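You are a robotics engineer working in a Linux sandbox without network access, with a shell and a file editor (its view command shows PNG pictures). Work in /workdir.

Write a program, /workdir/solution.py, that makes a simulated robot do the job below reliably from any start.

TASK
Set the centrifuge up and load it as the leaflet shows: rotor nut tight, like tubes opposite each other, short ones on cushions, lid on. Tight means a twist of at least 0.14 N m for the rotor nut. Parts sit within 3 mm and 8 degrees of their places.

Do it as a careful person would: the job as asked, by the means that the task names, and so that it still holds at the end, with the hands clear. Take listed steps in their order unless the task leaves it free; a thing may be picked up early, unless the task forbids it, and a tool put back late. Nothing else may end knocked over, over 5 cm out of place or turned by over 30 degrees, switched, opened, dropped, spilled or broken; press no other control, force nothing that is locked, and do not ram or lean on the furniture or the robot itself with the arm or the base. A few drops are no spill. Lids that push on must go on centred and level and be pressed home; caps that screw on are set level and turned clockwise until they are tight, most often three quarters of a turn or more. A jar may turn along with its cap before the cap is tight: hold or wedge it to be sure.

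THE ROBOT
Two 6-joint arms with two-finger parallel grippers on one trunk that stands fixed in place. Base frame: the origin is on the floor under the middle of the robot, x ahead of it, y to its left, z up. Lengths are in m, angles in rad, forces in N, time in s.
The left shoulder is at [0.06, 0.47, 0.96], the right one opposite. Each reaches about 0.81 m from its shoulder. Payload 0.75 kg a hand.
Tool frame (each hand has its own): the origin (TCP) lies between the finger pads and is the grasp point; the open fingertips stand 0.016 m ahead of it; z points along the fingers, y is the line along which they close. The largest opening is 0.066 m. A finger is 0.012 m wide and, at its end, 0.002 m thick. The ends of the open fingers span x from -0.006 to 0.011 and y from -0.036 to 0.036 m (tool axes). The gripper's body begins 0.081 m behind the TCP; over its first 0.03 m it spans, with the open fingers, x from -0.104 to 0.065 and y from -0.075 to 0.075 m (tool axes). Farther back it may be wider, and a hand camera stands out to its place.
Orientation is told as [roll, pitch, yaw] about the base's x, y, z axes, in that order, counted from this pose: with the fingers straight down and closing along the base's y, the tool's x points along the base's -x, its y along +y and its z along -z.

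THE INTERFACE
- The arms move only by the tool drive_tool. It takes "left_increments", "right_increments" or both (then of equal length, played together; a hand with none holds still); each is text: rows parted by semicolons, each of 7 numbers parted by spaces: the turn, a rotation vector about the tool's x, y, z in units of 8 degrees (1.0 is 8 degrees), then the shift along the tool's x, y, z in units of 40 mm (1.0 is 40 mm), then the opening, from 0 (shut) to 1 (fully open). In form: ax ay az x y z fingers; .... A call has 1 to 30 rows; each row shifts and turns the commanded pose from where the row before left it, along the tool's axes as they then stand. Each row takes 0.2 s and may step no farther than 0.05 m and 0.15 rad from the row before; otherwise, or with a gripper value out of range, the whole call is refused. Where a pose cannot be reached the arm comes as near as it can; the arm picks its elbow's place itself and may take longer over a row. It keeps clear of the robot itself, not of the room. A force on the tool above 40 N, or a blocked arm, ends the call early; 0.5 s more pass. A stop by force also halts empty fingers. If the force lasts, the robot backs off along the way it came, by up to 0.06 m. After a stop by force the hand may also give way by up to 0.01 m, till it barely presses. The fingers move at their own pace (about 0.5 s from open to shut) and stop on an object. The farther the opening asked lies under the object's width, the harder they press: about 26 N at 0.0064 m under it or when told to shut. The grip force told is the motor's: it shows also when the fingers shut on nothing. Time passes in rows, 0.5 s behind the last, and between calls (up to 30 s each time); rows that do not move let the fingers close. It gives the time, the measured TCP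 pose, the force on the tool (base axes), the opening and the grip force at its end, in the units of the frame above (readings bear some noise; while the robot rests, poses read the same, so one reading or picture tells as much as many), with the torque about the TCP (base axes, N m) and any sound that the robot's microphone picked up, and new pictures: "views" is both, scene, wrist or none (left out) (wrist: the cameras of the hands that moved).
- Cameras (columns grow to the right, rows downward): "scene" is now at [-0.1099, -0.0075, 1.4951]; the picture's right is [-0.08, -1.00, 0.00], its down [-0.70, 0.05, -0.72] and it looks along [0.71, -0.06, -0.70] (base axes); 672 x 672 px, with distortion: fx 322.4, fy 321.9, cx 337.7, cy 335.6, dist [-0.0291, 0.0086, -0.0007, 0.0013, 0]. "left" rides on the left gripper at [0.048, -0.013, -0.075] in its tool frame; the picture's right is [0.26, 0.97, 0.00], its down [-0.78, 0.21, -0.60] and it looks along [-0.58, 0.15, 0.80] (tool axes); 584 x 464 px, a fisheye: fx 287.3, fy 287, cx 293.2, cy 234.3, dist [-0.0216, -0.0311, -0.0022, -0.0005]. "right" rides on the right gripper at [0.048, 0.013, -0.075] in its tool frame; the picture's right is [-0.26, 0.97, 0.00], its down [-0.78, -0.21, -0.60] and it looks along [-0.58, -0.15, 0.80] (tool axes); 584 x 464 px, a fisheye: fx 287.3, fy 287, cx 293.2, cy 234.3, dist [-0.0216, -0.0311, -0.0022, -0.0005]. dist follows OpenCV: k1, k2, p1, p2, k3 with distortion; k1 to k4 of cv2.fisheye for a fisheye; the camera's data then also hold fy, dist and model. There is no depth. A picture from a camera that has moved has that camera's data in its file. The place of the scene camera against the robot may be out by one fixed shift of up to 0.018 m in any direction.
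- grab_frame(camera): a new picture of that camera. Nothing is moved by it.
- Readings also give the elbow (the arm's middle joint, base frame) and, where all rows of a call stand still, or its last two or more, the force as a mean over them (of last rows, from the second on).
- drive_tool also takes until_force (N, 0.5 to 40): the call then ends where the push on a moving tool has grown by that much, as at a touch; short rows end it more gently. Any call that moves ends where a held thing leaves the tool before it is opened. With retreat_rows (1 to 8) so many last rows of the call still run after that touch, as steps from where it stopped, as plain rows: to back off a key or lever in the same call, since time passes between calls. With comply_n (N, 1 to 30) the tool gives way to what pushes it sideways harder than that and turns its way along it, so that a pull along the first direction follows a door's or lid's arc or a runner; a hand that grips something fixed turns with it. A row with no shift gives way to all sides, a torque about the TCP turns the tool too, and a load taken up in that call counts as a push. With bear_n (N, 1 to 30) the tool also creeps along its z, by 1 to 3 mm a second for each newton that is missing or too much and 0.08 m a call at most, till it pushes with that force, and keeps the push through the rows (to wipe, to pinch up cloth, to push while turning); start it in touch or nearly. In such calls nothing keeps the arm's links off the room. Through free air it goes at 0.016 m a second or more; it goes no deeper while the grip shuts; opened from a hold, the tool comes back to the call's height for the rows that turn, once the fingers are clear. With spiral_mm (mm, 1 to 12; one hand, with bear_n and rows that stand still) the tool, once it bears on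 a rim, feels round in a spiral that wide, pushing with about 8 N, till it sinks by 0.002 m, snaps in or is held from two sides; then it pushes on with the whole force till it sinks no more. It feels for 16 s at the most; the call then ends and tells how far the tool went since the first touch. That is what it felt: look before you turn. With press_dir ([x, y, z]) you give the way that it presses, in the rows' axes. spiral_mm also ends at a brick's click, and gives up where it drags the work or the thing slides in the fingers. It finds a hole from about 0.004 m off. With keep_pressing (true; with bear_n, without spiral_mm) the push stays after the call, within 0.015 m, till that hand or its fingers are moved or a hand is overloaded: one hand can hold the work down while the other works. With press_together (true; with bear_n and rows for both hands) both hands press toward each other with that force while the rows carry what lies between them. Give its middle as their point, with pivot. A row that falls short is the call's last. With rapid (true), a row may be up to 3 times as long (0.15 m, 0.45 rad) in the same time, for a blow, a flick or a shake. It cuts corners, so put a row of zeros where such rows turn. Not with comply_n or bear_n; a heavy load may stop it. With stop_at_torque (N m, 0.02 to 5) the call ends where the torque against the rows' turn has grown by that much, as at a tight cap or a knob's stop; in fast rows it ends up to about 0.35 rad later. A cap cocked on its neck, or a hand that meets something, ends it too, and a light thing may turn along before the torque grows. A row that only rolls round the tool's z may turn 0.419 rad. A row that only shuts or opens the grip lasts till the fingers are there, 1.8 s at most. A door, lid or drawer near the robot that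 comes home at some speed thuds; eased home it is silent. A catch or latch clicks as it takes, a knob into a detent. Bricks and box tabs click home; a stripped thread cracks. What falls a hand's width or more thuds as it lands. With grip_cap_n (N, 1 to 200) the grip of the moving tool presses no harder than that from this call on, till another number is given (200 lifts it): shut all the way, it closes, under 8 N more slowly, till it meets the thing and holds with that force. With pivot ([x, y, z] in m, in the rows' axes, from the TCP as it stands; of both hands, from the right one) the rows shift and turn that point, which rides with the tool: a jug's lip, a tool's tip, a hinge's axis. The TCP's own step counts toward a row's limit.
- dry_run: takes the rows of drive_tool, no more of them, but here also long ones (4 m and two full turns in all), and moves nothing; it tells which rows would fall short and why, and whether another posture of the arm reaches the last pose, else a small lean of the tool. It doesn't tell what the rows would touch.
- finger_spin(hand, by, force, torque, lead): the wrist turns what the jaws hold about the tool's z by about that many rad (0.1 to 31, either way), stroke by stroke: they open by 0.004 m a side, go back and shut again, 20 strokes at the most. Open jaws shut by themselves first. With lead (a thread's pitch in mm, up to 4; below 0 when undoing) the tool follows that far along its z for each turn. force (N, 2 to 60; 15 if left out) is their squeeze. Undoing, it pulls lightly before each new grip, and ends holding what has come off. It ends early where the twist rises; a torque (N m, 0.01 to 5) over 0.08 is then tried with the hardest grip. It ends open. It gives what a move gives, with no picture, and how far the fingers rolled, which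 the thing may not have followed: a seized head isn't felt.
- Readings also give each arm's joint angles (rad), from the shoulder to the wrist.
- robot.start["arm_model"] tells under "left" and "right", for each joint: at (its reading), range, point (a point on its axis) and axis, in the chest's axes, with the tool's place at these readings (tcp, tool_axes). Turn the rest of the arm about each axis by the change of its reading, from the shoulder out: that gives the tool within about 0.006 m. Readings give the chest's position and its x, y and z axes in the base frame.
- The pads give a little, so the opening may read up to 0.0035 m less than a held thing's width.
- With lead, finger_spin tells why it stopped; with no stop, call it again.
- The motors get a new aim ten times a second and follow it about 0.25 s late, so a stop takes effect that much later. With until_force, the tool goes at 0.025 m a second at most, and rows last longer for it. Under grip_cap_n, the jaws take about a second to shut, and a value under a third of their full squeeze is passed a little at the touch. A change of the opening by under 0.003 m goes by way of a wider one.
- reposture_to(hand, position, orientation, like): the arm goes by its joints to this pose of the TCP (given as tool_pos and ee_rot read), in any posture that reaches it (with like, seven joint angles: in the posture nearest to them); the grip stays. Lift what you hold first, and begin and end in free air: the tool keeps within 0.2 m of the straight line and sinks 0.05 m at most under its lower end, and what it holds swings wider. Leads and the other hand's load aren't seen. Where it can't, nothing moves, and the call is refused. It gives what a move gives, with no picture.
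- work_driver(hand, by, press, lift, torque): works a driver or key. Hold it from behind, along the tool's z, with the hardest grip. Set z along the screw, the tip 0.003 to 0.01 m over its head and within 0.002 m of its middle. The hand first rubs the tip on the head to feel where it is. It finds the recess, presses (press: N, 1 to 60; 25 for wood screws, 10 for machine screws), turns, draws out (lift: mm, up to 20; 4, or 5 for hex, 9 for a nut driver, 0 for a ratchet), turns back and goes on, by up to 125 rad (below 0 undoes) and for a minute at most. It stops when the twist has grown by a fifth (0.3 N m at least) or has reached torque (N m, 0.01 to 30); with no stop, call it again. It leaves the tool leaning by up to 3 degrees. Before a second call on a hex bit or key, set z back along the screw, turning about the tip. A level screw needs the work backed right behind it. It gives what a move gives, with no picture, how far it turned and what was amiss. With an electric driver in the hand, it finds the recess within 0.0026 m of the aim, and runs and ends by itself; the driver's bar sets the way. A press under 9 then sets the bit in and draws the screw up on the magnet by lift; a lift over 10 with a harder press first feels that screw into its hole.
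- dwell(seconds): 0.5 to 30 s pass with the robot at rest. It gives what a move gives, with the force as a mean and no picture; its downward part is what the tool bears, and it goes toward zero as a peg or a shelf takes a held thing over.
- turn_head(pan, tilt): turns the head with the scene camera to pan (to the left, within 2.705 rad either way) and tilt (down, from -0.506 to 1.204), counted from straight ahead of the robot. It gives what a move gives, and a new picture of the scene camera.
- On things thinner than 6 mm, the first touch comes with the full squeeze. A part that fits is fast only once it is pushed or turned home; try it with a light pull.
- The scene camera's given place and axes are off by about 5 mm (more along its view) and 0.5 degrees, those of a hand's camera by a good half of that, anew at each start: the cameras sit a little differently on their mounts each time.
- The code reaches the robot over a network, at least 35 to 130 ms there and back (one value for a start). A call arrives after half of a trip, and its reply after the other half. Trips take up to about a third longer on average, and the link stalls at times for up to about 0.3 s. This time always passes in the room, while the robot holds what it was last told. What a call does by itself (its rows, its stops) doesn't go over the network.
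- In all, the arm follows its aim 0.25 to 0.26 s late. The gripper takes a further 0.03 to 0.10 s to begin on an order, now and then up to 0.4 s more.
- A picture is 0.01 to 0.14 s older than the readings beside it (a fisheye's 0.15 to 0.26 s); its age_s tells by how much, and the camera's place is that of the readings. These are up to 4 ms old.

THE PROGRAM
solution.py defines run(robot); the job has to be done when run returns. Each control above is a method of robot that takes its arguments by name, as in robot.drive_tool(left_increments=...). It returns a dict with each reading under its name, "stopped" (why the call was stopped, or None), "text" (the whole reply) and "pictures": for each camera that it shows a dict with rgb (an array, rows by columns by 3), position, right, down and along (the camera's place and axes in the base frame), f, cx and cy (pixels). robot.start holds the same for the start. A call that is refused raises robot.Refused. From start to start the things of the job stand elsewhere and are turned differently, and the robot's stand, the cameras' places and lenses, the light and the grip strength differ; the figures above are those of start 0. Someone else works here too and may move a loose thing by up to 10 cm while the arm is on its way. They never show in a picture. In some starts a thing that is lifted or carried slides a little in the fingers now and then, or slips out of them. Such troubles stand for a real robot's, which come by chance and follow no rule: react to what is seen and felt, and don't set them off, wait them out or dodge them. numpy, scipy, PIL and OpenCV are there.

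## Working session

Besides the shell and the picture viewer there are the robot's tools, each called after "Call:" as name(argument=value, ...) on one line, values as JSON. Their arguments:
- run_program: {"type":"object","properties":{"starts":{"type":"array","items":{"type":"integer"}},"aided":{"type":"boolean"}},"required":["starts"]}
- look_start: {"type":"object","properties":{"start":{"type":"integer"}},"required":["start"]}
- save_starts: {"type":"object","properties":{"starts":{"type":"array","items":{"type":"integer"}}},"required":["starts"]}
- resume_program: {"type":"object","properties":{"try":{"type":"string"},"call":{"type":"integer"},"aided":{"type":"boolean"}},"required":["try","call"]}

Start 0 reads:
clock: 0.0
left_tool_pos: [0.3539, 0.6822, 1.0068]
left_ee_rot: [-0.023, 0.03, 0.0]
left_ft_force: [0.4, -0.3, 0.3]
left_wrist_torque: [0.01, 0.0, 0.02]
left_opening: 0.0662
left_gripper_force: 0.1
left_joint angles: [-0.625, 0.049, 0.0, 1.689, 0.0, 1.442, -0.625]
left_elbow: [0.1196, 0.5158, 1.2567]
right_tool_pos: [0.2321, -0.6738, 1.0622]
right_ee_rot: [0.021, 0.019, 0.0]
right_ft_force: [-0.1, 0.1, -0.1]
right_wrist_torque: [-0.01, -0.04, 0.0]
right_opening: 0.0657
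right_gripper_force: 0.2
right_joint angles: [-0.869, -0.286, 0.0, 1.866, -0.002, 1.59, -0.869]
right_elbow: [0.0412, -0.4506, 1.2665]
chest position: [-0.0002, 0.0002, 0.9602]
chest axes: [[1.0, 0.0, 0.0], [0.0, 1.0, 0.0], [0.0, 0.0, 1.0]]
head pan, tilt: [-0.077, 0.771]
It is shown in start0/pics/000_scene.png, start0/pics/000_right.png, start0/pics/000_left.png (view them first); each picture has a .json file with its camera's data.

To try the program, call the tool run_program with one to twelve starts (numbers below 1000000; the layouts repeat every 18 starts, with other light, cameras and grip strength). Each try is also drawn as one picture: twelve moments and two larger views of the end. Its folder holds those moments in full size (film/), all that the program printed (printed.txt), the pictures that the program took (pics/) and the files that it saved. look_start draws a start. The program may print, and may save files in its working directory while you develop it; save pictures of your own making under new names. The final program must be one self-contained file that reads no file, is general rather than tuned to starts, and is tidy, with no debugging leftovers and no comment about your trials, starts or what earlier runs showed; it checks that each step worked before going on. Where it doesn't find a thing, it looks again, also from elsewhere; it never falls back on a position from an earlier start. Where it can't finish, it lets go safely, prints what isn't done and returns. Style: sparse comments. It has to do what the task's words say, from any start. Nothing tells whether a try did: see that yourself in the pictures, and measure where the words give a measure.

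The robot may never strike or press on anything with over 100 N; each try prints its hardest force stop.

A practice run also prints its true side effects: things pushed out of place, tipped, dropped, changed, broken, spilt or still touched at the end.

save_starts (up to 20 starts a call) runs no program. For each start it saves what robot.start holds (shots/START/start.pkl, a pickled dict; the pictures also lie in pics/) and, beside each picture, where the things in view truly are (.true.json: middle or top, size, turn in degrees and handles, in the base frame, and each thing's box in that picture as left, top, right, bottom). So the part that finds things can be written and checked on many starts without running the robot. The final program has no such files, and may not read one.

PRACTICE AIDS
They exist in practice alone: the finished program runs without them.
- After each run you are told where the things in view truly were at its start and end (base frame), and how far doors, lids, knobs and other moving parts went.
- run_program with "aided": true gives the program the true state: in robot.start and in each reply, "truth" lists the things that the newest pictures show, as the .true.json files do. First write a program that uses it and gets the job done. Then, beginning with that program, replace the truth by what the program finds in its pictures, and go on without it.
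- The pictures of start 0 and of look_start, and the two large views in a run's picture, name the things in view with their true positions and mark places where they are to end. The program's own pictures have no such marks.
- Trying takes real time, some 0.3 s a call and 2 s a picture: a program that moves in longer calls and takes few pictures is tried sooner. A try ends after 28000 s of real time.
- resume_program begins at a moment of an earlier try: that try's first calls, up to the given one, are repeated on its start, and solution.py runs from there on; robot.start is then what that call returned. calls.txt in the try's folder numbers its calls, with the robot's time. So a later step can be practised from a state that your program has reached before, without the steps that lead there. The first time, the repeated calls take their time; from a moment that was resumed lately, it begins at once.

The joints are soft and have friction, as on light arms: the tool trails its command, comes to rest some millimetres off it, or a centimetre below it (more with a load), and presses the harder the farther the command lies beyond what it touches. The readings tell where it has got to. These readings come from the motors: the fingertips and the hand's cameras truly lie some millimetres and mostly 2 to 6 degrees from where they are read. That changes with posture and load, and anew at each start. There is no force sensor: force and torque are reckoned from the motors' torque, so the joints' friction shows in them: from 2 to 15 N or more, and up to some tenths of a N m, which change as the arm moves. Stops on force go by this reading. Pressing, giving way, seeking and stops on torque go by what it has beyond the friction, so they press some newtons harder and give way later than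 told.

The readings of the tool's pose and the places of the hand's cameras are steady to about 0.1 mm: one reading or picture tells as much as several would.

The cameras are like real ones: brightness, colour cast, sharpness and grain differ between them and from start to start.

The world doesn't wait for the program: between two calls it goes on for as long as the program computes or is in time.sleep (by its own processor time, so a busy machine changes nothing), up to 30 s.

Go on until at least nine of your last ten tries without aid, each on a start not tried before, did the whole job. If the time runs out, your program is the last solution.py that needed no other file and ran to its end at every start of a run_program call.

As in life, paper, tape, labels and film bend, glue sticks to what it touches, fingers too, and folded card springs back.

```bash
cd /workdir; ls -laR . | head -50; cat start0/pics/*.json; nproc; free -g; python3 -c "import cv2, numpy, scipy; print(cv2.__version__, numpy.__version__, scipy.__version__)"
```

```text
.:
total 16
drwxr-xr-x  4 agent agent 4096 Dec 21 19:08 .
drwxr-xr-x 22 root  root  4096 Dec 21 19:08 ..
drwxr-xr-x  2 agent agent 4096 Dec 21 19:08 pics
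drwxr-xr-x  3 agent agent 4096 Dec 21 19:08 start0

./pics:
total 8
drwxr-xr-x 2 agent agent 4096 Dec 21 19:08 .
drwxr-xr-x 4 agent agent 4096 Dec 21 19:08 ..

./start0:
total 12
drwxr-xr-x 3 agent agent 4096 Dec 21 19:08 .
drwxr-xr-x 4 agent agent 4096 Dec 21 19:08 ..
drwxr-xr-x 2 agent agent 4096 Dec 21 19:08 pics

./start0/pics:
total 1076
drwxr-xr-x 2 agent agent   4096 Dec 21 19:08 .
drwxr-xr-x 3 agent agent   4096 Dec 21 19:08 ..
-rw-r--r-- 1 agent agent    277 Jan  1  1970 000_left.json
-rw-r--r-- 1 agent agent 288988 Jan  1  1970 000_left.png
-rw-r--r-- 1 agent agent    278 Jan  1  1970 000_right.json
-rw-r--r-- 1 agent agent 280804 Jan  1  1970 000_right.png
-rw-r--r-- 1 agent agent    279 Jan  1  1970 000_scene.json
-rw-r--r-- 1 agent agent 506428 Jan  1  1970 000_scene.png
{"position": [0.3076, 0.6709, 1.0833], "right": [-0.2583, 0.9659, -0.0155], "down": [0.793, 0.2213, 0.5676], "along": [0.5517, 0.1343, -0.8231], "f": 287.3, "cx": 293.2, "cy": 234.3, "fy": 287.0, "dist": [-0.0216, -0.0311, -0.0022, -0.0005], "model": "fisheye", "age_s": 0.209}{"position": [0.1863, -0.6633, 1.138], "right": [0.2545, 0.9669, 0.0141], "down": [0.7873, -0.2156, 0.5776], "along": [0.5616, -0.1359, -0.8162], "f": 287.3, "cx": 293.2, "cy": 234.3, "fy": 287.0, "dist": [-0.0216, -0.0311, -0.0022, -0.0005], "model": "fisheye", "age_s": 0.173}{"position": [-0.1099, -0.0075, 1.4951], "right": [-0.0767, -0.9971, 0.0], "down": [-0.6951, 0.0535, -0.7169], "along": [0.7148, -0.055, -0.6971], "f": 322.4, "cx": 337.7, "cy": 335.6, "fy": 321.9, "dist": [-0.0291, 0.0086, -0.0007, 0.0013, 0], "model": "radial", "age_s": 0.018}2
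               total        used        free      shared  buff/cache   available
Mem:               3           0           3           0           0           3
Swap:              0           0           0
4.12.0 2.3.5 1.16.1
```

View /workdir/start0/pics/000_scene.png

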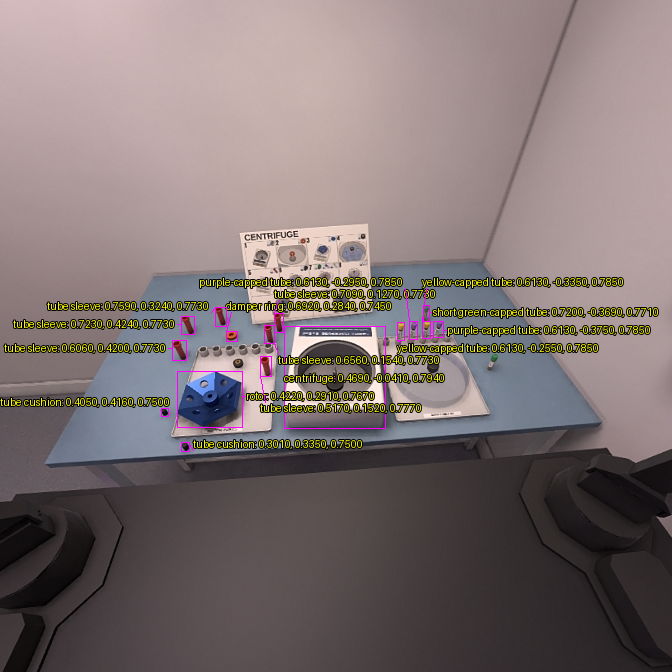

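View /workdir/start0/pics/000_right.png

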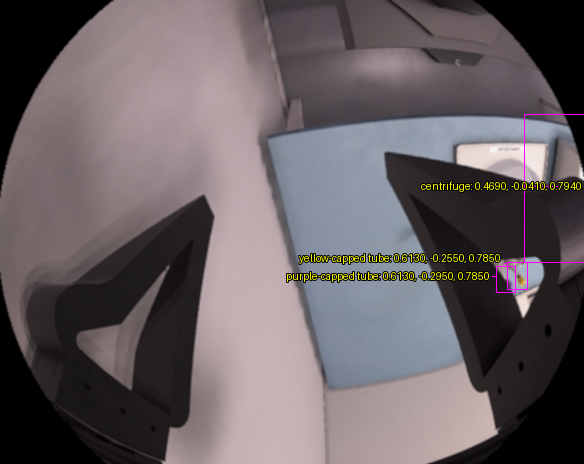

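View /workdir/start0/pics/000_left.png

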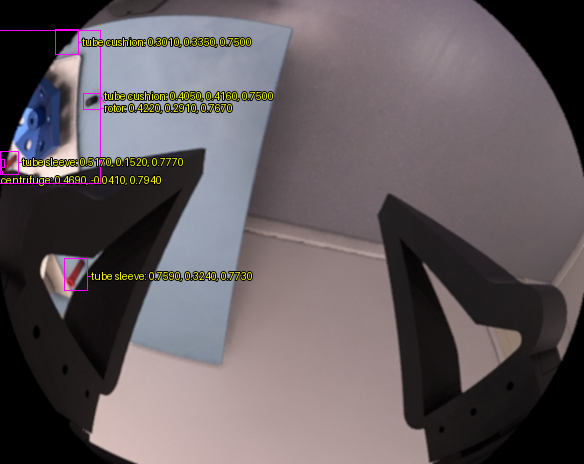

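Call:
save_starts(starts=[0,1,2,3,4,5,6,7,8,9,10,11,12,13,14,15,16,17])

```text
shots/0: start.pkl, pics/000_scene.true.json, pics/000_right.true.json, pics/000_left.true.json
shots/1: start.pkl, pics/000_scene.true.json, pics/000_right.true.json, pics/000_left.true.json
shots/2: start.pkl, pics/000_scene.true.json, pics/000_right.true.json, pics/000_left.true.json
shots/3: start.pkl, pics/000_scene.true.json, pics/000_right.true.json, pics/000_left.true.json
shots/4: start.pkl, pics/000_scene.true.json, pics/000_right.true.json, pics/000_left.true.json
shots/5: start.pkl, pics/000_scene.true.json, pics/000_right.true.json, pics/000_left.true.json
shots/6: start.pkl, pics/000_scene.true.json, pics/000_right.true.json, pics/000_left.true.json
shots/7: start.pkl, pics/000_scene.true.json, pics/000_right.true.json, pics/000_left.true.json
shots/8: start.pkl, pics/000_scene.true.json, pics/000_right.true.json, pics/000_left.true.json
shots/9: start.pkl, pics/000_scene.true.json, pics/000_right.true.json, pics/000_left.true.json
shots/10: start.pkl, pics/000_scene.true.json, pics/000_right.true.json, pics/000_left.true.json
shots/11: start.pkl, pics/000_scene.true.json, pics/000_right.true.json, pics/000_left.true.json
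shots/12: start.pkl, pics/000_scene.true.json, pics/000_right.true.json, pics/000_left.true.json
shots/13: start.pkl, pics/000_scene.true.json, pics/000_right.true.json, pics/000_left.true.json
shots/14: start.pkl, pics/000_scene.true.json, pics/000_right.true.json, pics/000_left.true.json
shots/15: start.pkl, pics/000_scene.true.json, pics/000_right.true.json, pics/000_left.true.json
shots/16: start.pkl, pics/000_scene.true.json, pics/000_right.true.json, pics/000_left.true.json
shots/17: start.pkl, pics/000_scene.true.json, pics/000_right.true.json, pics/000_left.true.json
```

```bash
cd /workdir; ls shots/0 shots/0/pics; cat shots/0/pics/000_scene.true.json; python3 -c "
import pickle
d=pickle.load(open('shots/0/start.pkl','rb'))
for k,v in d.items():
    if k=='pictures':
        for c,p in v.items(): print(c,{a:(b.shape if a=='rgb' else b) for a,b in p.items()})
    else: print(k,v)
"
```

```text
shots/0:
pics
start.pkl

shots/0/pics:
000_left.json
000_left.png
000_left.true.json
000_right.json
000_right.png
000_right.true.json
000_scene.json
000_scene.png
000_scene.true.json
{"time_s": 0.0, "things": [{"name": "centrifuge", "centre": [0.469, -0.041, 0.794], "size": [0.24, 0.29, 0.108], "yaw": 85.0, "tilt": 0, "foot_top_z": [0.74, 0.848], "box": [284, 326, 385, 428]}, {"name": "damper ring", "centre": [0.692, 0.284, 0.745], "size": [0.036, 0.036, 0.01], "yaw": 60.0, "tilt": 0, "foot_top_z": [0.74, 0.75], "box": [226, 331, 237, 341]}, {"name": "rotor", "centre": [0.422, 0.291, 0.767], "size": [0.152, 0.171, 0.046], "yaw": 90.0, "tilt": 0, "foot_top_z": [0.744, 0.79], "box": [177, 371, 242, 427]}, {"name": "tube sleeve", "centre": [0.723, 0.424, 0.773], "size": [0.024, 0.022, 0.066], "yaw": -112.0, "tilt": 0, "foot_top_z": [0.74, 0.806], "box": [181, 316, 194, 334]},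 {"name": "yellow-capped tube", "centre": [0.613, -0.255, 0.785], "size": [0.016, 0.016, 0.083], "yaw": -90.0, "tilt": 0, "foot_top_z": [0.744, 0.827], "box": [397, 322, 404, 340]}, {"name": "tube sleeve", "centre": [0.709, 0.127, 0.773], "size": [0.024, 0.022, 0.066], "yaw": 128.0, "tilt": 0, "foot_top_z": [0.74, 0.806], "box": [274, 313, 283, 332]}, {"name": "purple-capped tube", "centre": [0.613, -0.375, 0.785], "size": [0.016, 0.016, 0.083], "yaw": -90.0, "tilt": 0, "foot_top_z": [0.744, 0.827], "box": [433, 321, 443, 337]}, {"name": "tube sleeve", "centre": [0.606, 0.42, 0.773], "size": [0.024, 0.022, 0.066], "yaw": 8.0, "tilt": 0, "foot_top_z": [0.74, 0.806], "box": [172, 340, 186, 360]}, {"name": "tube cushion", "centre": [0.301, 0.335, 0.75], "size": [0.013, 0.013, 0.02], "yaw": 108.0, "tilt": 0, "foot_top_z": [0.74, 0.76], "box": [181, 442, 189, 451]}, {"name": "short green-capped tube", "centre": [0.72, -0.369, 0.771], "size": [0.016, 0.016, 0.063], "yaw": 11.0, "tilt": 0, "foot_top_z": [0.74, 0.803], "box": [423, 305, 429, 321]}, {"name": "tube sleeve", "centre": [0.656, 0.154, 0.773], "size": [0.024, 0.022, 0.066], "yaw": -25.0, "tilt": 0, "foot_top_z": [0.74, 0.806], "box": [264, 325, 274, 343]}, {"name": "yellow-capped tube", "centre": [0.613, -0.335, 0.785], "size": [0.016, 0.016, 0.083], "yaw": -90.0, "tilt": 0, "foot_top_z": [0.744, 0.827], "box": [422, 321, 430, 338]}, {"name": "tube sleeve", "centre": [0.517, 0.152, 0.777], "size": [0.024, 0.022, 0.066], "yaw": 126.0, "tilt": 0, "foot_top_z": [0.744, 0.81], "box": [260, 356, 271, 376]}, {"name": "purple-capped tube", "centre": [0.613, -0.295, 0.785], "size": [0.016, 0.016, 0.083], "yaw": -90.0, "tilt": 0, "foot_top_z": [0.744, 0.827], "box": [409, 321, 417, 339]}, {"name": "tube sleeve", "centre": [0.759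, 0.324, 0.773], "size": [0.024, 0.022, 0.066], "yaw": 33.0, "tilt": 0, "foot_top_z": [0.74, 0.806], "box": [215, 307, 226, 326]}, {"name": "tube cushion", "centre": [0.405, 0.416, 0.75], "size": [0.013, 0.013, 0.02], "yaw": 53.0, "tilt": 0, "foot_top_z": [0.74, 0.76], "box": [161, 408, 168, 416]}]}stopped None
text clock: 0.0
left_tool_pos: [0.3539, 0.6822, 1.0068]
left_ee_rot: [-0.023, 0.03, 0.0]
left_ft_force: [0.4, -0.3, 0.3]
left_wrist_torque: [0.01, 0.0, 0.02]
left_opening: 0.0662
left_gripper_force: 0.1
left_joint angles: [-0.625, 0.049, 0.0, 1.689, 0.0, 1.442, -0.625]
left_elbow: [0.1196, 0.5158, 1.2567]
right_tool_pos: [0.2321, -0.6738, 1.0622]
right_ee_rot: [0.021, 0.019, 0.0]
right_ft_force: [-0.1, 0.1, -0.1]
right_wrist_torque: [-0.01, -0.04, 0.0]
right_opening: 0.0657
right_gripper_force: 0.2
right_joint angles: [-0.869, -0.286, 0.0, 1.866, -0.002, 1.59, -0.869]
right_elbow: [0.0412, -0.4506, 1.2665]
chest position: [-0.0002, 0.0002, 0.9602]
chest axes: [[1.0, 0.0, 0.0], [0.0, 1.0, 0.0], [0.0, 0.0, 1.0]]
head pan, tilt: [-0.077, 0.771]
clock 0.0
left_tool_pos [0.3539, 0.6822, 1.0068]
left_ee_rot [-0.023, 0.03, 0.0]
left_ft_force [0.4, -0.3, 0.3]
left_wrist_torque [0.01, 0.0, 0.02]
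left_opening 0.0662
left_gripper_force 0.1
left_joint angles [-0.625, 0.049, 0.0, 1.689, 0.0, 1.442, -0.625]
left_elbow [0.1196, 0.5158, 1.2567]
right_tool_pos [0.2321, -0.6738, 1.0622]
right_ee_rot [0.021, 0.019, 0.0]
right_ft_force [-0.1, 0.1, -0.1]
right_wrist_torque [-0.01, -0.04, 0.0]
right_opening 0.0657
right_gripper_force 0.2
right_joint angles [-0.869, -0.286, 0.0, 1.866, -0.002, 1.59, -0.869]
right_elbow [0.0412, -0.4506, 1.2665]
chest position [-0.0002, 0.0002, 0.9602]
chest axes [[1.0, 0.0, 0.0], [0.0, 1.0, 0.0], [0.0, 0.0, 1.0]]
head pan, tilt [-0.077, 0.771]
scene {'position': array([-0.1099, -0.0075,  1.4951]), 'right': array([-0.0767, -0.9971,  0.    ]), 'down': array([-0.6951,  0.0535, -0.7169]), 'along': array([ 0.7148, -0.055 , -0.6971]), 'f': 322.4, 'cx': 337.7, 'cy': 335.6, 'fy': 321.9, 'dist': array([-0.0291,  0.0086, -0.0007,  0.0013,  0.    ]), 'model': 'radial', 'age_s': 0.018, 'rgb': (672, 672, 3)}
right {'position': array([ 0.1863, -0.6633,  1.138 ]), 'right': array([0.2545, 0.9669, 0.0141]), 'down': array([ 0.7873, -0.2156,  0.5776]), 'along': array([ 0.5616, -0.1359, -0.8162]), 'f': 287.3, 'cx': 293.2, 'cy': 234.3, 'fy': 287.0, 'dist': array([-0.0216, -0.0311, -0.0022, -0.0005]), 'model': 'fisheye', 'age_s': 0.173, 'rgb': (464, 584, 3)}
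left {'position': array([0.3076, 0.6709, 1.0833]), 'right': array([-0.2583,  0.9659, -0.0155]), 'down': array([0.793 , 0.2213, 0.5676]), 'along': array([ 0.5517,  0.1343, -0.8231]), 'f': 287.3, 'cx': 293.2, 'cy': 234.3, 'fy': 287.0, 'dist': array([-0.0216, -0.0311, -0.0022, -0.0005]), 'model': 'fisheye', 'age_s': 0.209, 'rgb': (464, 584, 3)}
arm_model {'left': {'at': [-0.62518, 0.04939, 0.0, 1.68948, 0.00017, 1.44112, -0.62518], 'range': [[-3.05433, 3.05433], [-1.81514, 1.22173], [0.0, 0.0], [0.03491, 3.10669], [-3.05433, 3.05433], [-1.8326, 2.19911], [-3.05433, 3.05433]], 'point': [[0.06, 0.47, -0.048], [0.06, 0.47, 0.0], [0.06, 0.47, 0.0], [0.1202, 0.5135, 0.2967], [0.2801, 0.6289, 0.2633], [0.36, 0.6866, 0.2465], [0.3568, 0.6842, 0.1419]], 'axis': [[0.0, 0.0, -1.0], [-0.5853, 0.8108, 0.0], [0.0, 0.0, 0.0], [-0.5853, 0.8108, 0.0], [-0.7994, -0.5771, 0.1672], [-0.5853, 0.8108, -0.0001], [0.0309, 0.0225, 0.9993]], 'slides': [False, False, False, False, False, False, False], 'tcp': [0.3539, 0.6821, 0.0469], 'tool_axes': [[-0.9995, -0.0005, 0.0302], [-0.0012, 0.9997, -0.0225], [-0.0301, -0.0225, -0.9993]]}, 'right': {'at': [-0.86882, -0.28641, 0.0, 1.86646, -0.0014, 1.59052, -0.8697], 'range': [[-3.05433, 3.05433], [-1.81514, 1.22173], [0.0, 0.0], [0.03491, 3.10669], [-3.05433, 3.05433], [-1.8326, 2.19911], [-3.05433, 3.05433]], 'point': [[0.06, -0.47, -0.0481], [0.06, -0.47, 0.0], [0.06, -0.47, 0.0], [0.0421, -0.4489, 0.3046], [0.1713, -0.6016, 0.3028], [0.2358, -0.678, 0.3019], [0.2338, -0.6757, 0.1972]], 'axis': [[0.0, 0.0, 1.0], [0.7636, 0.6457, 0.0], [0.0, 0.0, 0.0], [0.7636, 0.6457, 0.0], [0.6457, -0.7636, -0.0091], [0.7636, 0.6457, -0.0013], [-0.0196, 0.0212, -0.9996]], 'slides': [False, False, False, False, False, False, False], 'tcp': [0.232, -0.6737, 0.1022], 'tool_axes':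 [[-0.9998, -0.0002, 0.0188], [0.0002, 0.9998, 0.0212], [-0.0188, 0.0212, -0.9996]]}}
```

```bash
cd /workdir; mkdir -p v; python3 -c "
import cv2
im=cv2.imread('shots/0/pics/000_scene.png')
c=im[200:470,130:530]
cv2.imwrite('v/a.png',cv2.resize(c,None,fx=3.5,fy=3.5,interpolation=cv2.INTER_CUBIC))
"
```

```text
(no output)
```

View /workdir/v/a.png

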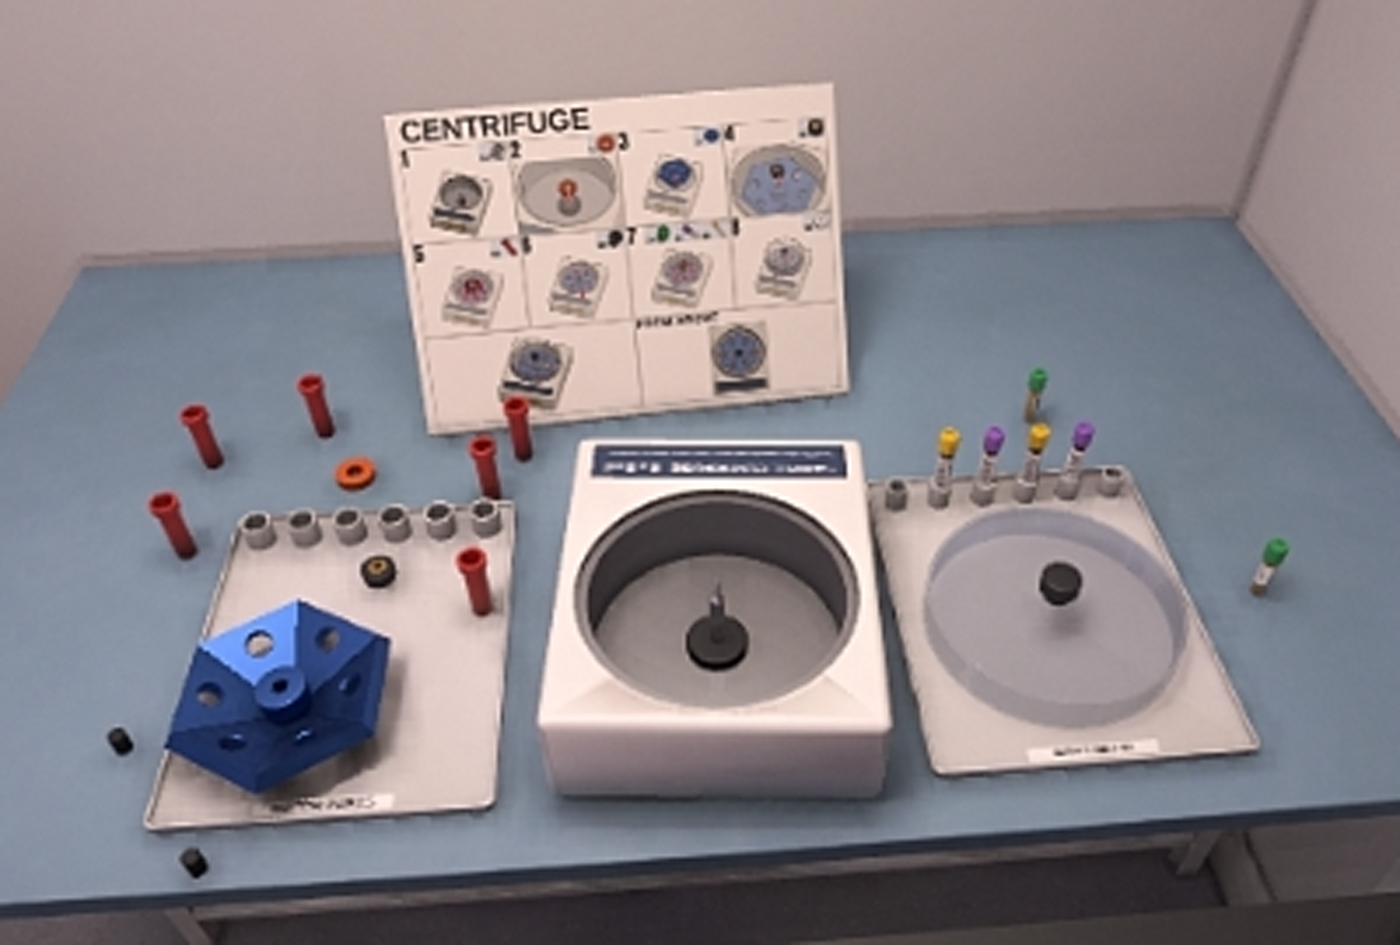

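```bash
cd /workdir; python3 -c "
import cv2, numpy as np
for b in range(2):
  ims=[]
  for s in range(9*b,9*b+9):
    im=cv2.imread(f'shots/{s}/pics/000_scene.png')
    c=im[190:500,90:590].copy()
    c=cv2.resize(c,None,fx=1.3,fy=1.3,interpolation=cv2.INTER_CUBIC)
    cv2.putText(c,str(s),(10,30),0,1,(0,255,255),2)
    ims.append(c)
  cv2.imwrite(f'v/m{b}.png',np.vstack([np.hstack(ims[i*3:i*3+3]) for i in range(3)]))
"
python3 - <<'E'
import json,pickle
for s in range(18):
    t=json.load(open(f'/workdir/shots/{s}/pics/000_scene.true.json'))['things']
    d=pickle.load(open(f'/workdir/shots/{s}/start.pkl','rb'))
    print(s,d['left_tool_pos'],d['right_tool_pos'],d['head pan, tilt'],d['chest position'])
    for n in sorted(set(x['name'] for x in t)):
        print('   ',n,[(x['centre'],x['yaw'] if n in('centrifuge','rotor') else '',) if x['tilt']==0 else (x['centre'],'tilt',x['tilt']) for x in t if x['name']==n])
    if s>3: break
E
```

```text
0 [0.3539, 0.6822, 1.0068] [0.2321, -0.6738, 1.0622] [-0.077, 0.771] [-0.0002, 0.0002, 0.9602]
    centrifuge [([0.469, -0.041, 0.794], 85.0)]
    damper ring [([0.692, 0.284, 0.745], '')]
    purple-capped tube [([0.613, -0.375, 0.785], ''), ([0.613, -0.295, 0.785], '')]
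    rotor [([0.422, 0.291, 0.767], 90.0)]
    short green-capped tube [([0.72, -0.369, 0.771], '')]
    tube cushion [([0.301, 0.335, 0.75], ''), ([0.405, 0.416, 0.75], '')]
    tube sleeve [([0.723, 0.424, 0.773], ''), ([0.709, 0.127, 0.773], ''), ([0.606, 0.42, 0.773], ''), ([0.656, 0.154, 0.773], ''), ([0.517, 0.152, 0.777], ''), ([0.759, 0.324, 0.773], '')]
    yellow-capped tube [([0.613, -0.255, 0.785], ''), ([0.613, -0.335, 0.785], '')]
1 [0.3745, 0.6529, 1.0366] [0.3724, -0.2918, 1.0464] [-0.052, 0.911] [0.0001, 0.0, 0.9601]
    centrifuge [([0.425, -0.136, 0.794], -87.0)]
    damper ring [([0.645, 0.057, 0.745], '')]
    purple-capped tube [([0.563, -0.475, 0.785], ''), ([0.563, -0.395, 0.785], '')]
    rotor [([0.44, 0.185, 0.767], -90.0)]
    short green-capped tube [([0.624, -0.498, 0.771], '')]
    tube cushion [([0.266, 0.247, 0.75], ''), ([0.291, 0.057, 0.754], '')]
    tube sleeve [([0.666, 0.324, 0.773], ''), ([0.536, 0.338, 0.773], ''), ([0.675, 0.136, 0.773], ''), ([0.666, 0.189, 0.773], ''), ([0.435, 0.08, 0.777], ''), ([0.617, -0.035, 0.773], '')]
    yellow-capped tube [([0.563, -0.355, 0.785], ''), ([0.563, -0.435, 0.785], '')]
2 [0.2972, 0.1922, 1.1078] [0.3417, -0.0922, 1.0297] [0.106, 0.744] [0.0002, -0.0, 0.9601]
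    centrifuge [([0.435, 0.057, 0.794], -94.0)]
    damper ring [([0.619, 0.264, 0.745], '')]
    purple-capped tube [([0.563, -0.275, 0.785], ''), ([0.563, -0.195, 0.785], '')]
    rotor [([0.415, 0.384, 0.767], -90.0)]
    short green-capped tube [([0.74, -0.263, 0.771], '')]
    tube cushion [([0.304, 0.31, 0.754], ''), ([0.594, 0.449, 0.75], '')]
    tube sleeve [([0.696, 0.525, 0.773], ''), ([0.547, 0.354, 0.777], ''), ([0.61, 0.512, 0.773], ''), ([0.647, 0.029, 0.773], ''), ([0.382, 0.498, 0.773], ''), ([0.269, 0.369, 0.777], '')]
    yellow-capped tube [([0.563, -0.155, 0.785], ''), ([0.563, -0.235, 0.785], '')]
3 [0.3484, 0.0633, 0.9915] [0.4056, -0.3629, 1.0516] [-0.175, 0.979] [-0.0001, -0.0001, 0.96]
    centrifuge [([0.435, -0.13, 0.794], -90.0)]
    damper ring [([0.653, 0.078, 0.745], '')]
    purple-capped tube [([0.557, -0.477, 0.785], ''), ([0.557, -0.397, 0.785], '')]
    rotor [([0.44, 0.185, 0.767], -90.0)]
    short green-capped tube [([0.71, -0.414, 0.771], '')]
    tube cushion [([0.342, 0.069, 0.754], ''), ([0.482, 0.323, 0.75], '')]
    tube sleeve [([0.608, 0.264, 0.773], ''), ([0.372, 0.337, 0.773], ''), ([0.629, -0.139, 0.773], ''), ([0.641, 0.001, 0.773], ''), ([0.432, 0.018, 0.773], ''), ([0.663, 0.143, 0.773], '')]
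    yellow-capped tube [([0.557, -0.357, 0.785], ''), ([0.557, -0.437, 0.785], '')]
4 [0.3146, 0.1636, 1.0685] [0.3481, -0.0644, 0.9919] [0.192, 0.925] [-0.0001, 0.0001, 0.9601]
    centrifuge [([0.415, 0.069, 0.794], -87.0)]
    damper ring [([0.4, 0.561, 0.745], '')]
    purple-capped tube [([0.565, -0.268, 0.785], ''), ([0.563, -0.188, 0.785], '')]
    rotor [([0.449, 0.376, 0.767], 175.0)]
    short green-capped tube [([0.627, -0.286, 0.771], '')]
    tube cushion [([0.293, 0.425, 0.754], ''), ([0.469, 0.22, 0.75], '')]
    tube sleeve [([0.653, 0.302, 0.773], ''), ([0.763, 0.432, 0.773], ''), ([0.639, 0.18, 0.773], ''), ([0.651, -0.016, 0.773], ''), ([0.269, 0.373, 0.773], ''), ([0.661, 0.356, 0.773], '')]
    yellow-capped tube [([0.563, -0.148, 0.785], ''), ([0.564, -0.228, 0.785], '')]
```

View /workdir/v/m0.png

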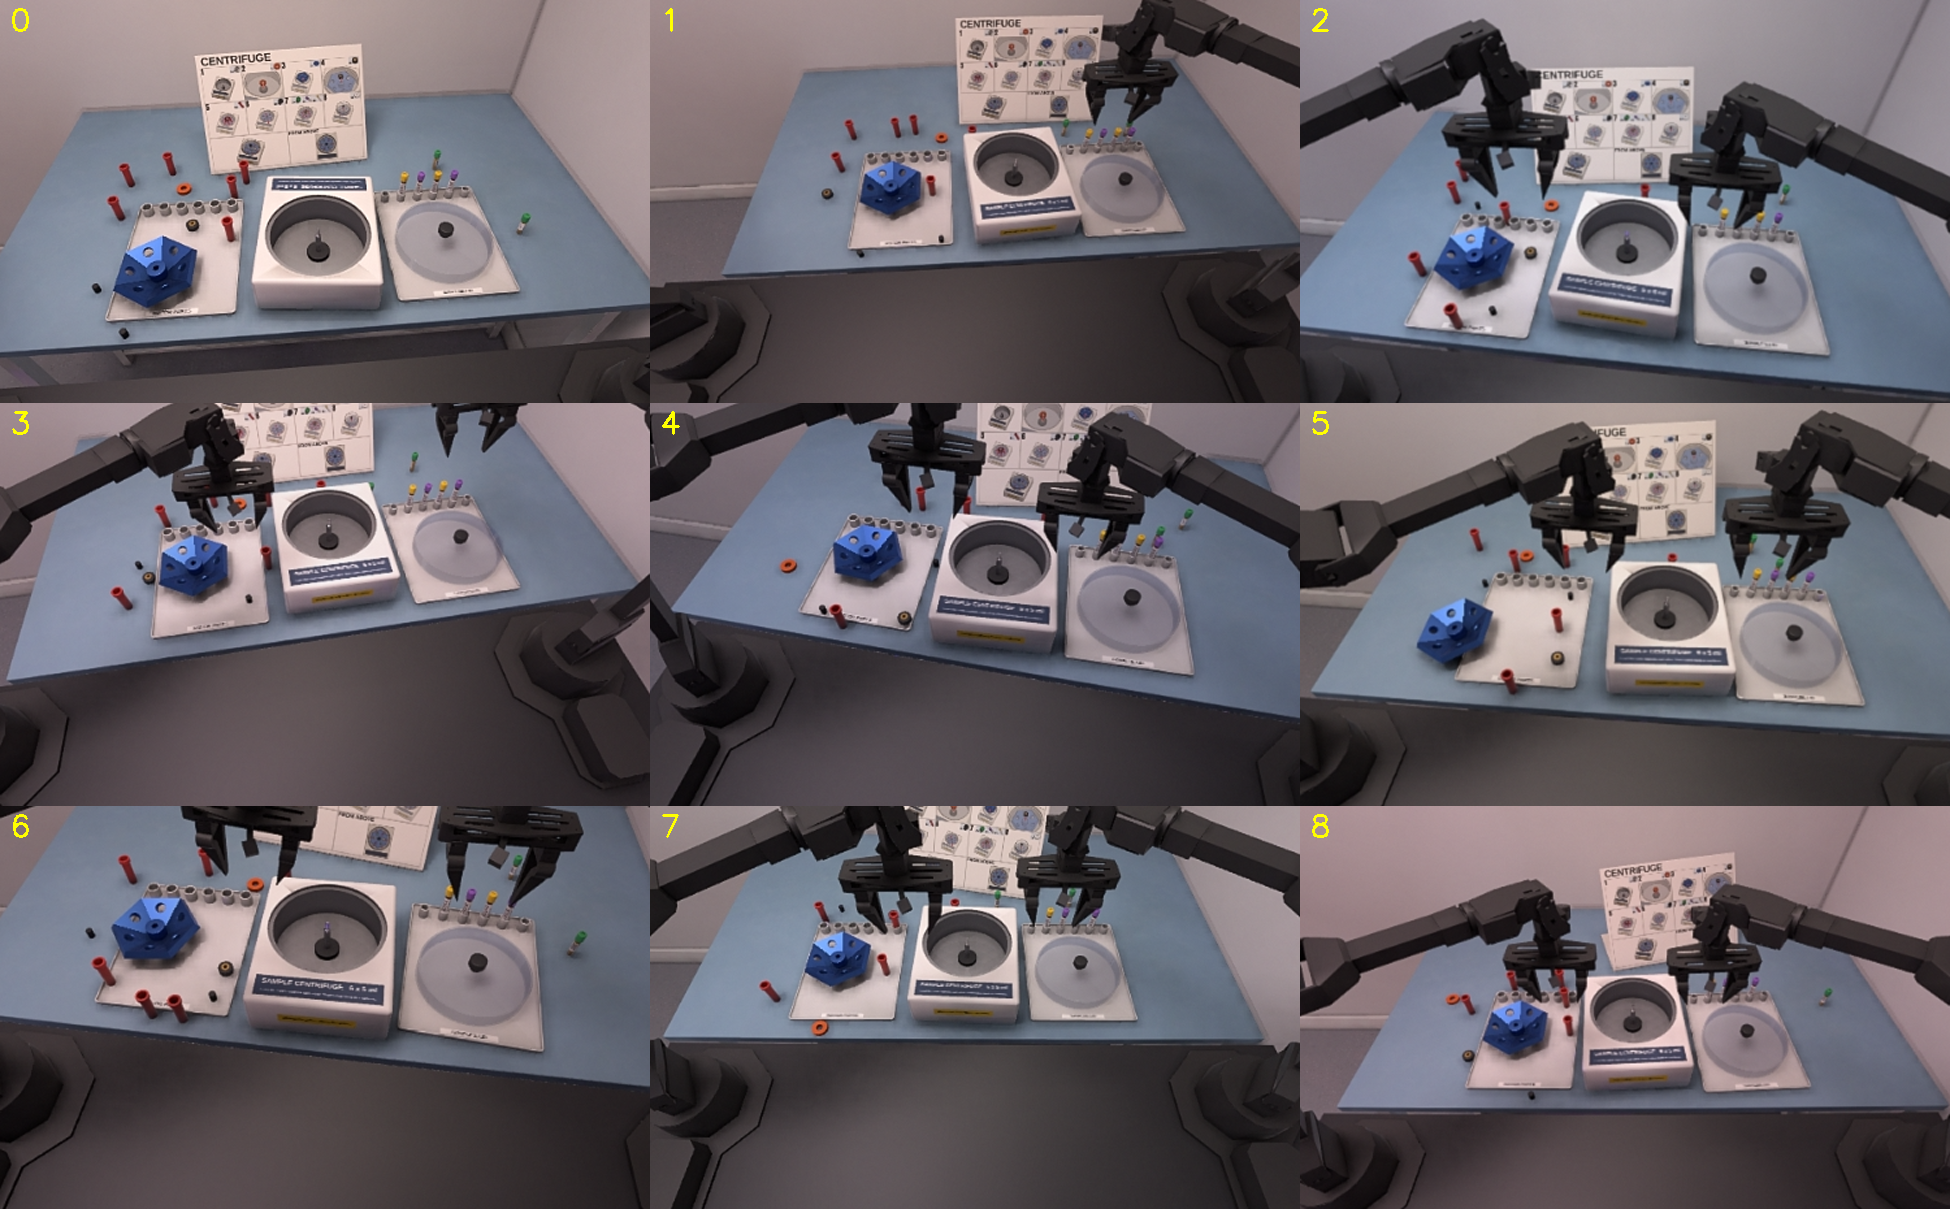

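View /workdir/v/m1.png

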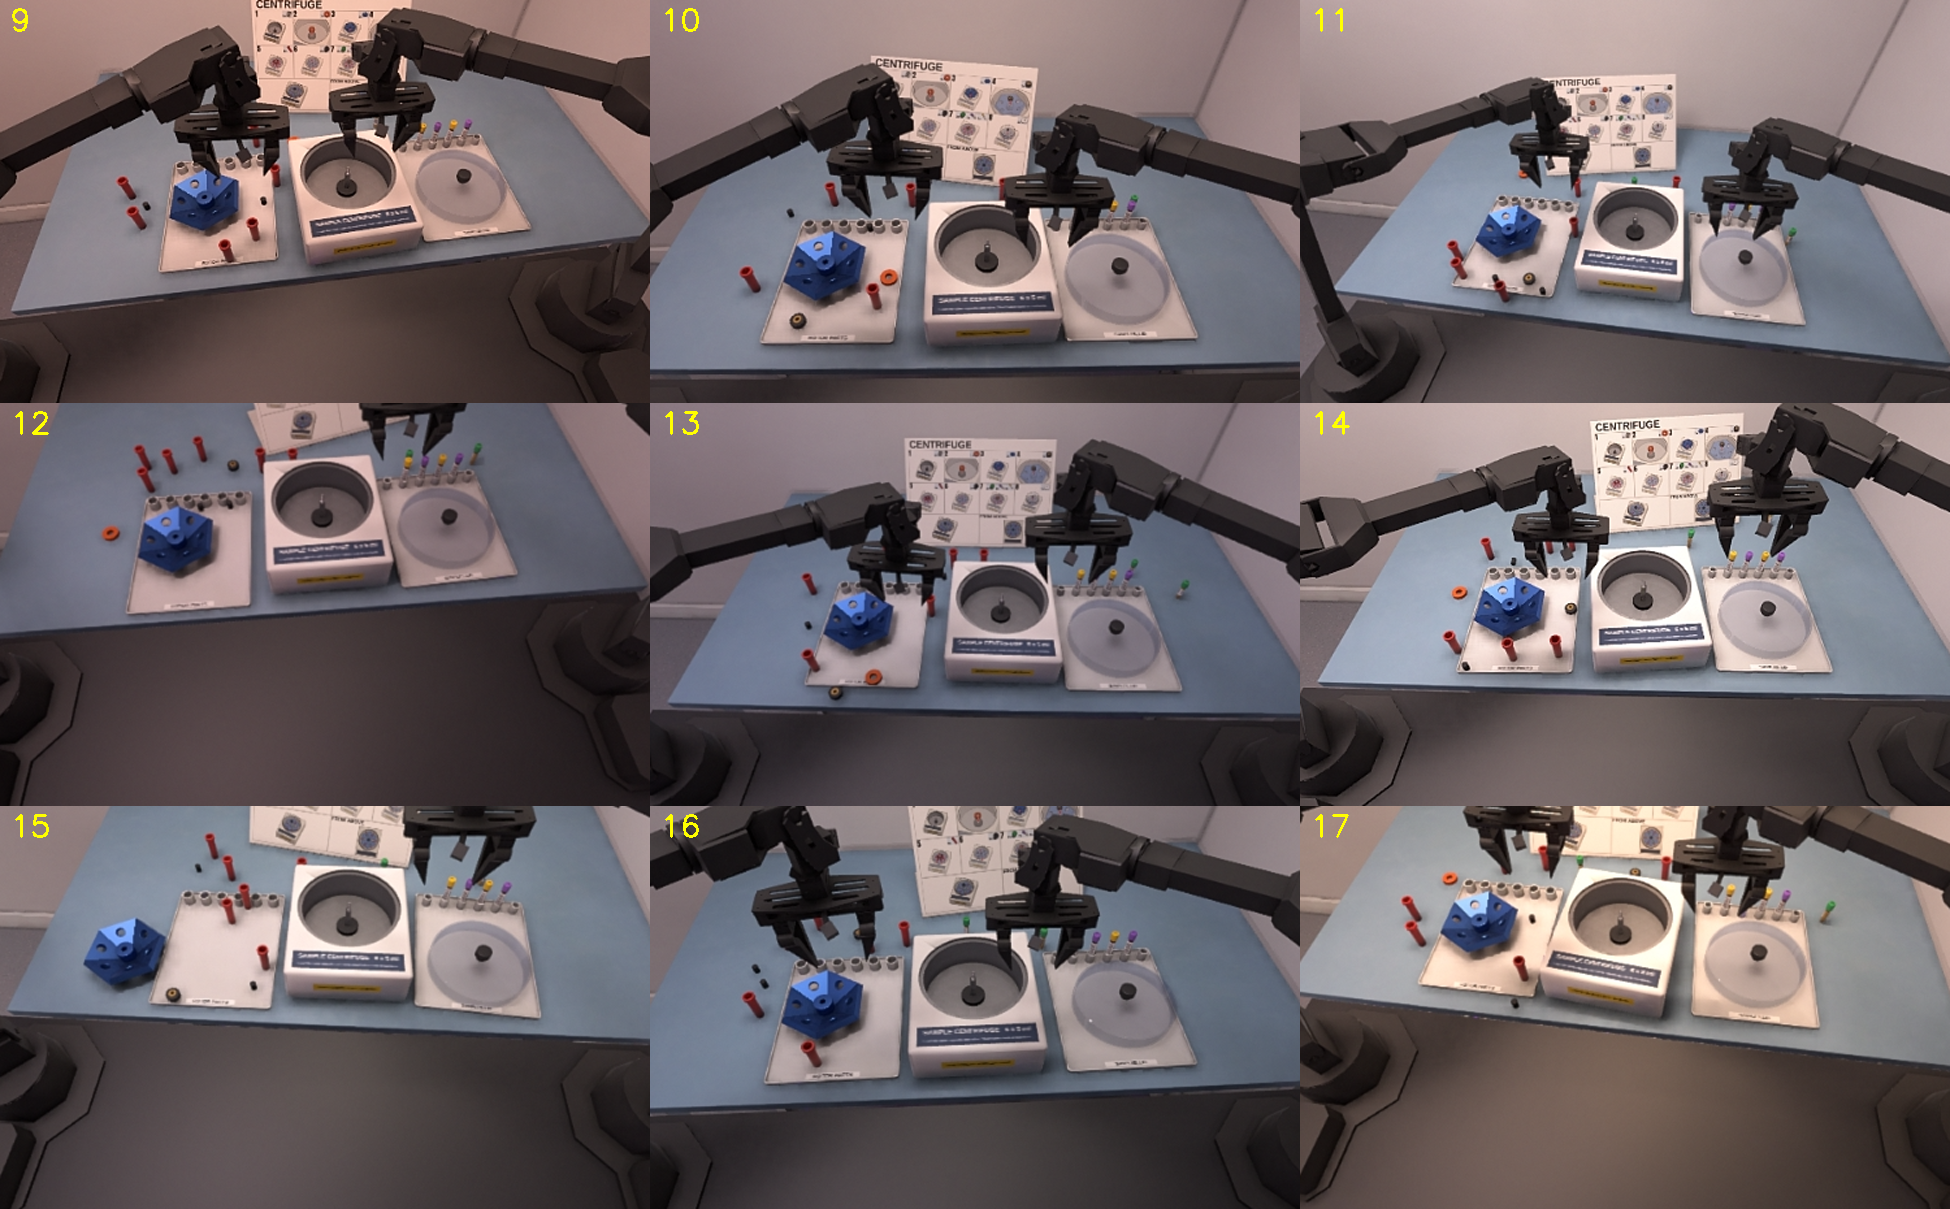

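Call:
look_start(start=1)

```text
clock: 0.0
left_tool_pos: [0.3745, 0.6529, 1.0366]
left_ee_rot: [-0.017, 0.031, 0.001]
left_ft_force: [0.6, -0.6, 0.6]
left_wrist_torque: [0.01, -0.01, 0.02]
left_opening: 0.0658
left_gripper_force: 0.1
left_joint angles: [-0.527, 0.042, 0.0, 1.6, 0.0, 1.538, -0.525]
left_elbow: [0.1223, 0.5034, 1.2585]
right_tool_pos: [0.3724, -0.2918, 1.0464]
right_ee_rot: [-0.006, 0.009, 0.002]
right_ft_force: [0.2, -0.6, -0.6]
right_wrist_torque: [0.02, 0.03, -0.01]
right_opening: 0.066
right_gripper_force: 0.1
right_joint angles: [0.518, 0.009, 0.0, 1.607, 0.0, 1.538, 0.517]
right_elbow: [0.1157, -0.4375, 1.2595]
chest position: [0.0001, 0.0, 0.9601]
chest axes: [[1.0, 0.0, 0.0], [0.0, 1.0, 0.0], [0.0, 0.0, 1.0]]
head pan, tilt: [-0.052, 0.911]
pictures: runs/002_start1/pics/000_scene.png, runs/002_start1/pics/000_right.png, runs/002_start1/pics/000_left.png
```

```bash
cd /workdir; python3 - <<'E'
import json,pickle,glob
for s in range(18):
    t=[]
    for c in ('scene','left','right'):
        for x in json.load(open(f'/workdir/shots/{s}/pics/000_{c}.true.json'))['things']:
            if not any(y['centre']==x['centre'] for y in t): t.append(x)
    print(s)
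    o=''
    for n in sorted(set(x['name'] for x in t)):
        if 'yellow' in n or 'purple' in n: continue
        o+=' '+n.split()[-1][:4]+':'+' '.join('(%d,%d%s)'%(x['centre'][0]*1000,x['centre'][1]*1000,(',y%d'%x['yaw'] if n in('centrifuge','rotor') else '')+(',T%d'%x['tilt'] if x['tilt'] else '')) for x in t if x['name']==n)
    print(o)
E
```

```text
0
 cent:(469,-41,y85) ring:(692,284) roto:(422,291,y90) tube:(720,-369) cush:(301,335) (405,416) slee:(723,424) (709,127) (606,420) (656,154) (517,152) (759,324)
1
 cent:(425,-136,y-87) ring:(645,57) roto:(440,185,y-90) tube:(624,-498) cush:(266,247) (291,57) slee:(666,324) (536,338) (675,136) (666,189) (435,80) (617,-35)
2
 cent:(435,57,y-94) ring:(619,264) roto:(415,384,y-90) tube:(740,-263) cush:(304,310) (594,449) slee:(696,525) (547,354) (610,512) (647,29) (382,498) (269,369)
3
 cent:(435,-130,y-90) ring:(653,78) roto:(440,185,y-90) tube:(710,-414) cush:(342,69) (482,323) slee:(608,264) (372,337) (629,-139) (641,1) (432,18) (663,143)
4
 cent:(415,69,y-87) ring:(400,561) roto:(449,376,y175) tube:(627,-286) cush:(293,425) (469,220) slee:(653,302) (763,432) (639,180) (651,-16) (269,373) (661,356)
5
 cent:(423,-47,y-87) ring:(660,316) roto:(387,403,y-29,T9) tube:(718,-274) cush:(550,395) (520,176) slee:(424,187) (682,450) (268,255) (607,328) (635,205) (622,-62)
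6
 cent:(407,69,y-89) ring:(617,248) roto:(443,407,y-173) tube:(504,-401) cush:(315,264) (437,550) slee:(600,521) (628,178) (327,465) (270,366) (267,309) (643,359)
7
 cent:(418,11,y-92) ring:(258,350) roto:(440,335,y-90) tube:(657,-74) cush:(633,296) (647,378) slee:(338,477) (672,315) (616,45) (604,416) (417,215) (563,205)
8
 cent:(423,-15,y-87) ring:(565,503) roto:(440,285,y-90) tube:(541,-549) (620,-164) cush:(261,220) slee:(651,138) (439,149) (537,169) (616,192) (607,330) (517,433)
9
 cent:(405,-143,y-87) ring:(628,-34) roto:(440,185,y-90) tube:(660,-263) cush:(458,329) (434,54) slee:(340,75) (294,131) (632,66) (406,333) (497,371) (489,20)
10
 cent:(418,-49,y-89) ring:(425,156) roto:(440,285,y-90) tube:(607,-400) cush:(561,216) (613,417) slee:(651,319) (402,428) (646,126) (359,171) (648,260) (663,-98)
11
 cent:(450,56,y-90) ring:(700,437) roto:(440,385,y-90) tube:(656,75) cush:(309,377) (290,254) slee:(265,337) (308,460) (358,495) (625,242) (472,216) (668,-48)
12
 cent:(420,-52,y-89) ring:(465,428) roto:(413,264,y-90) tube:(607,-274) cush:(520,158) (518,226) slee:(671,371) (636,81) (627,4) (651,303) (689,232) (594,353)
13
 cent:(440,-52,y-91) ring:(302,230) roto:(440,285,y-90) tube:(632,-415) cush:(441,419) (616,96) slee:(658,71) (488,118) (675,257) (322,365) (556,442) (657,-13)
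14
 cent:(422,-34,y-85) ring:(487,430) roto:(425,279,y-88) tube:(671,-165) cush:(600,314,T90) (274,349) slee:(645,221) (301,253) (319,383) (617,381) (312,154) (654,161)
15
 cent:(435,-25,y-90) roto:(372,443,y87) tube:(642,-108) (637,-349) cush:(652,351) (311,163) slee:(531,208) (626,262) (704,320) (627,86) (485,238) (363,145)
16
 cent:(416,-26,y-90) roto:(433,278,y-89) tube:(646,-20) (602,-194) cush:(514,428) (559,458) slee:(611,205) (436,420) (312,277) (631,404) (694,337) (629,122)
17
 cent:(417,75,y-96) ring:(594,521) roto:(440,385,y-90) tube:(645,197) cush:(481,281) (259,263) slee:(660,289) (458,552) (389,513) (637,390) (325,260) (658,-9)
```

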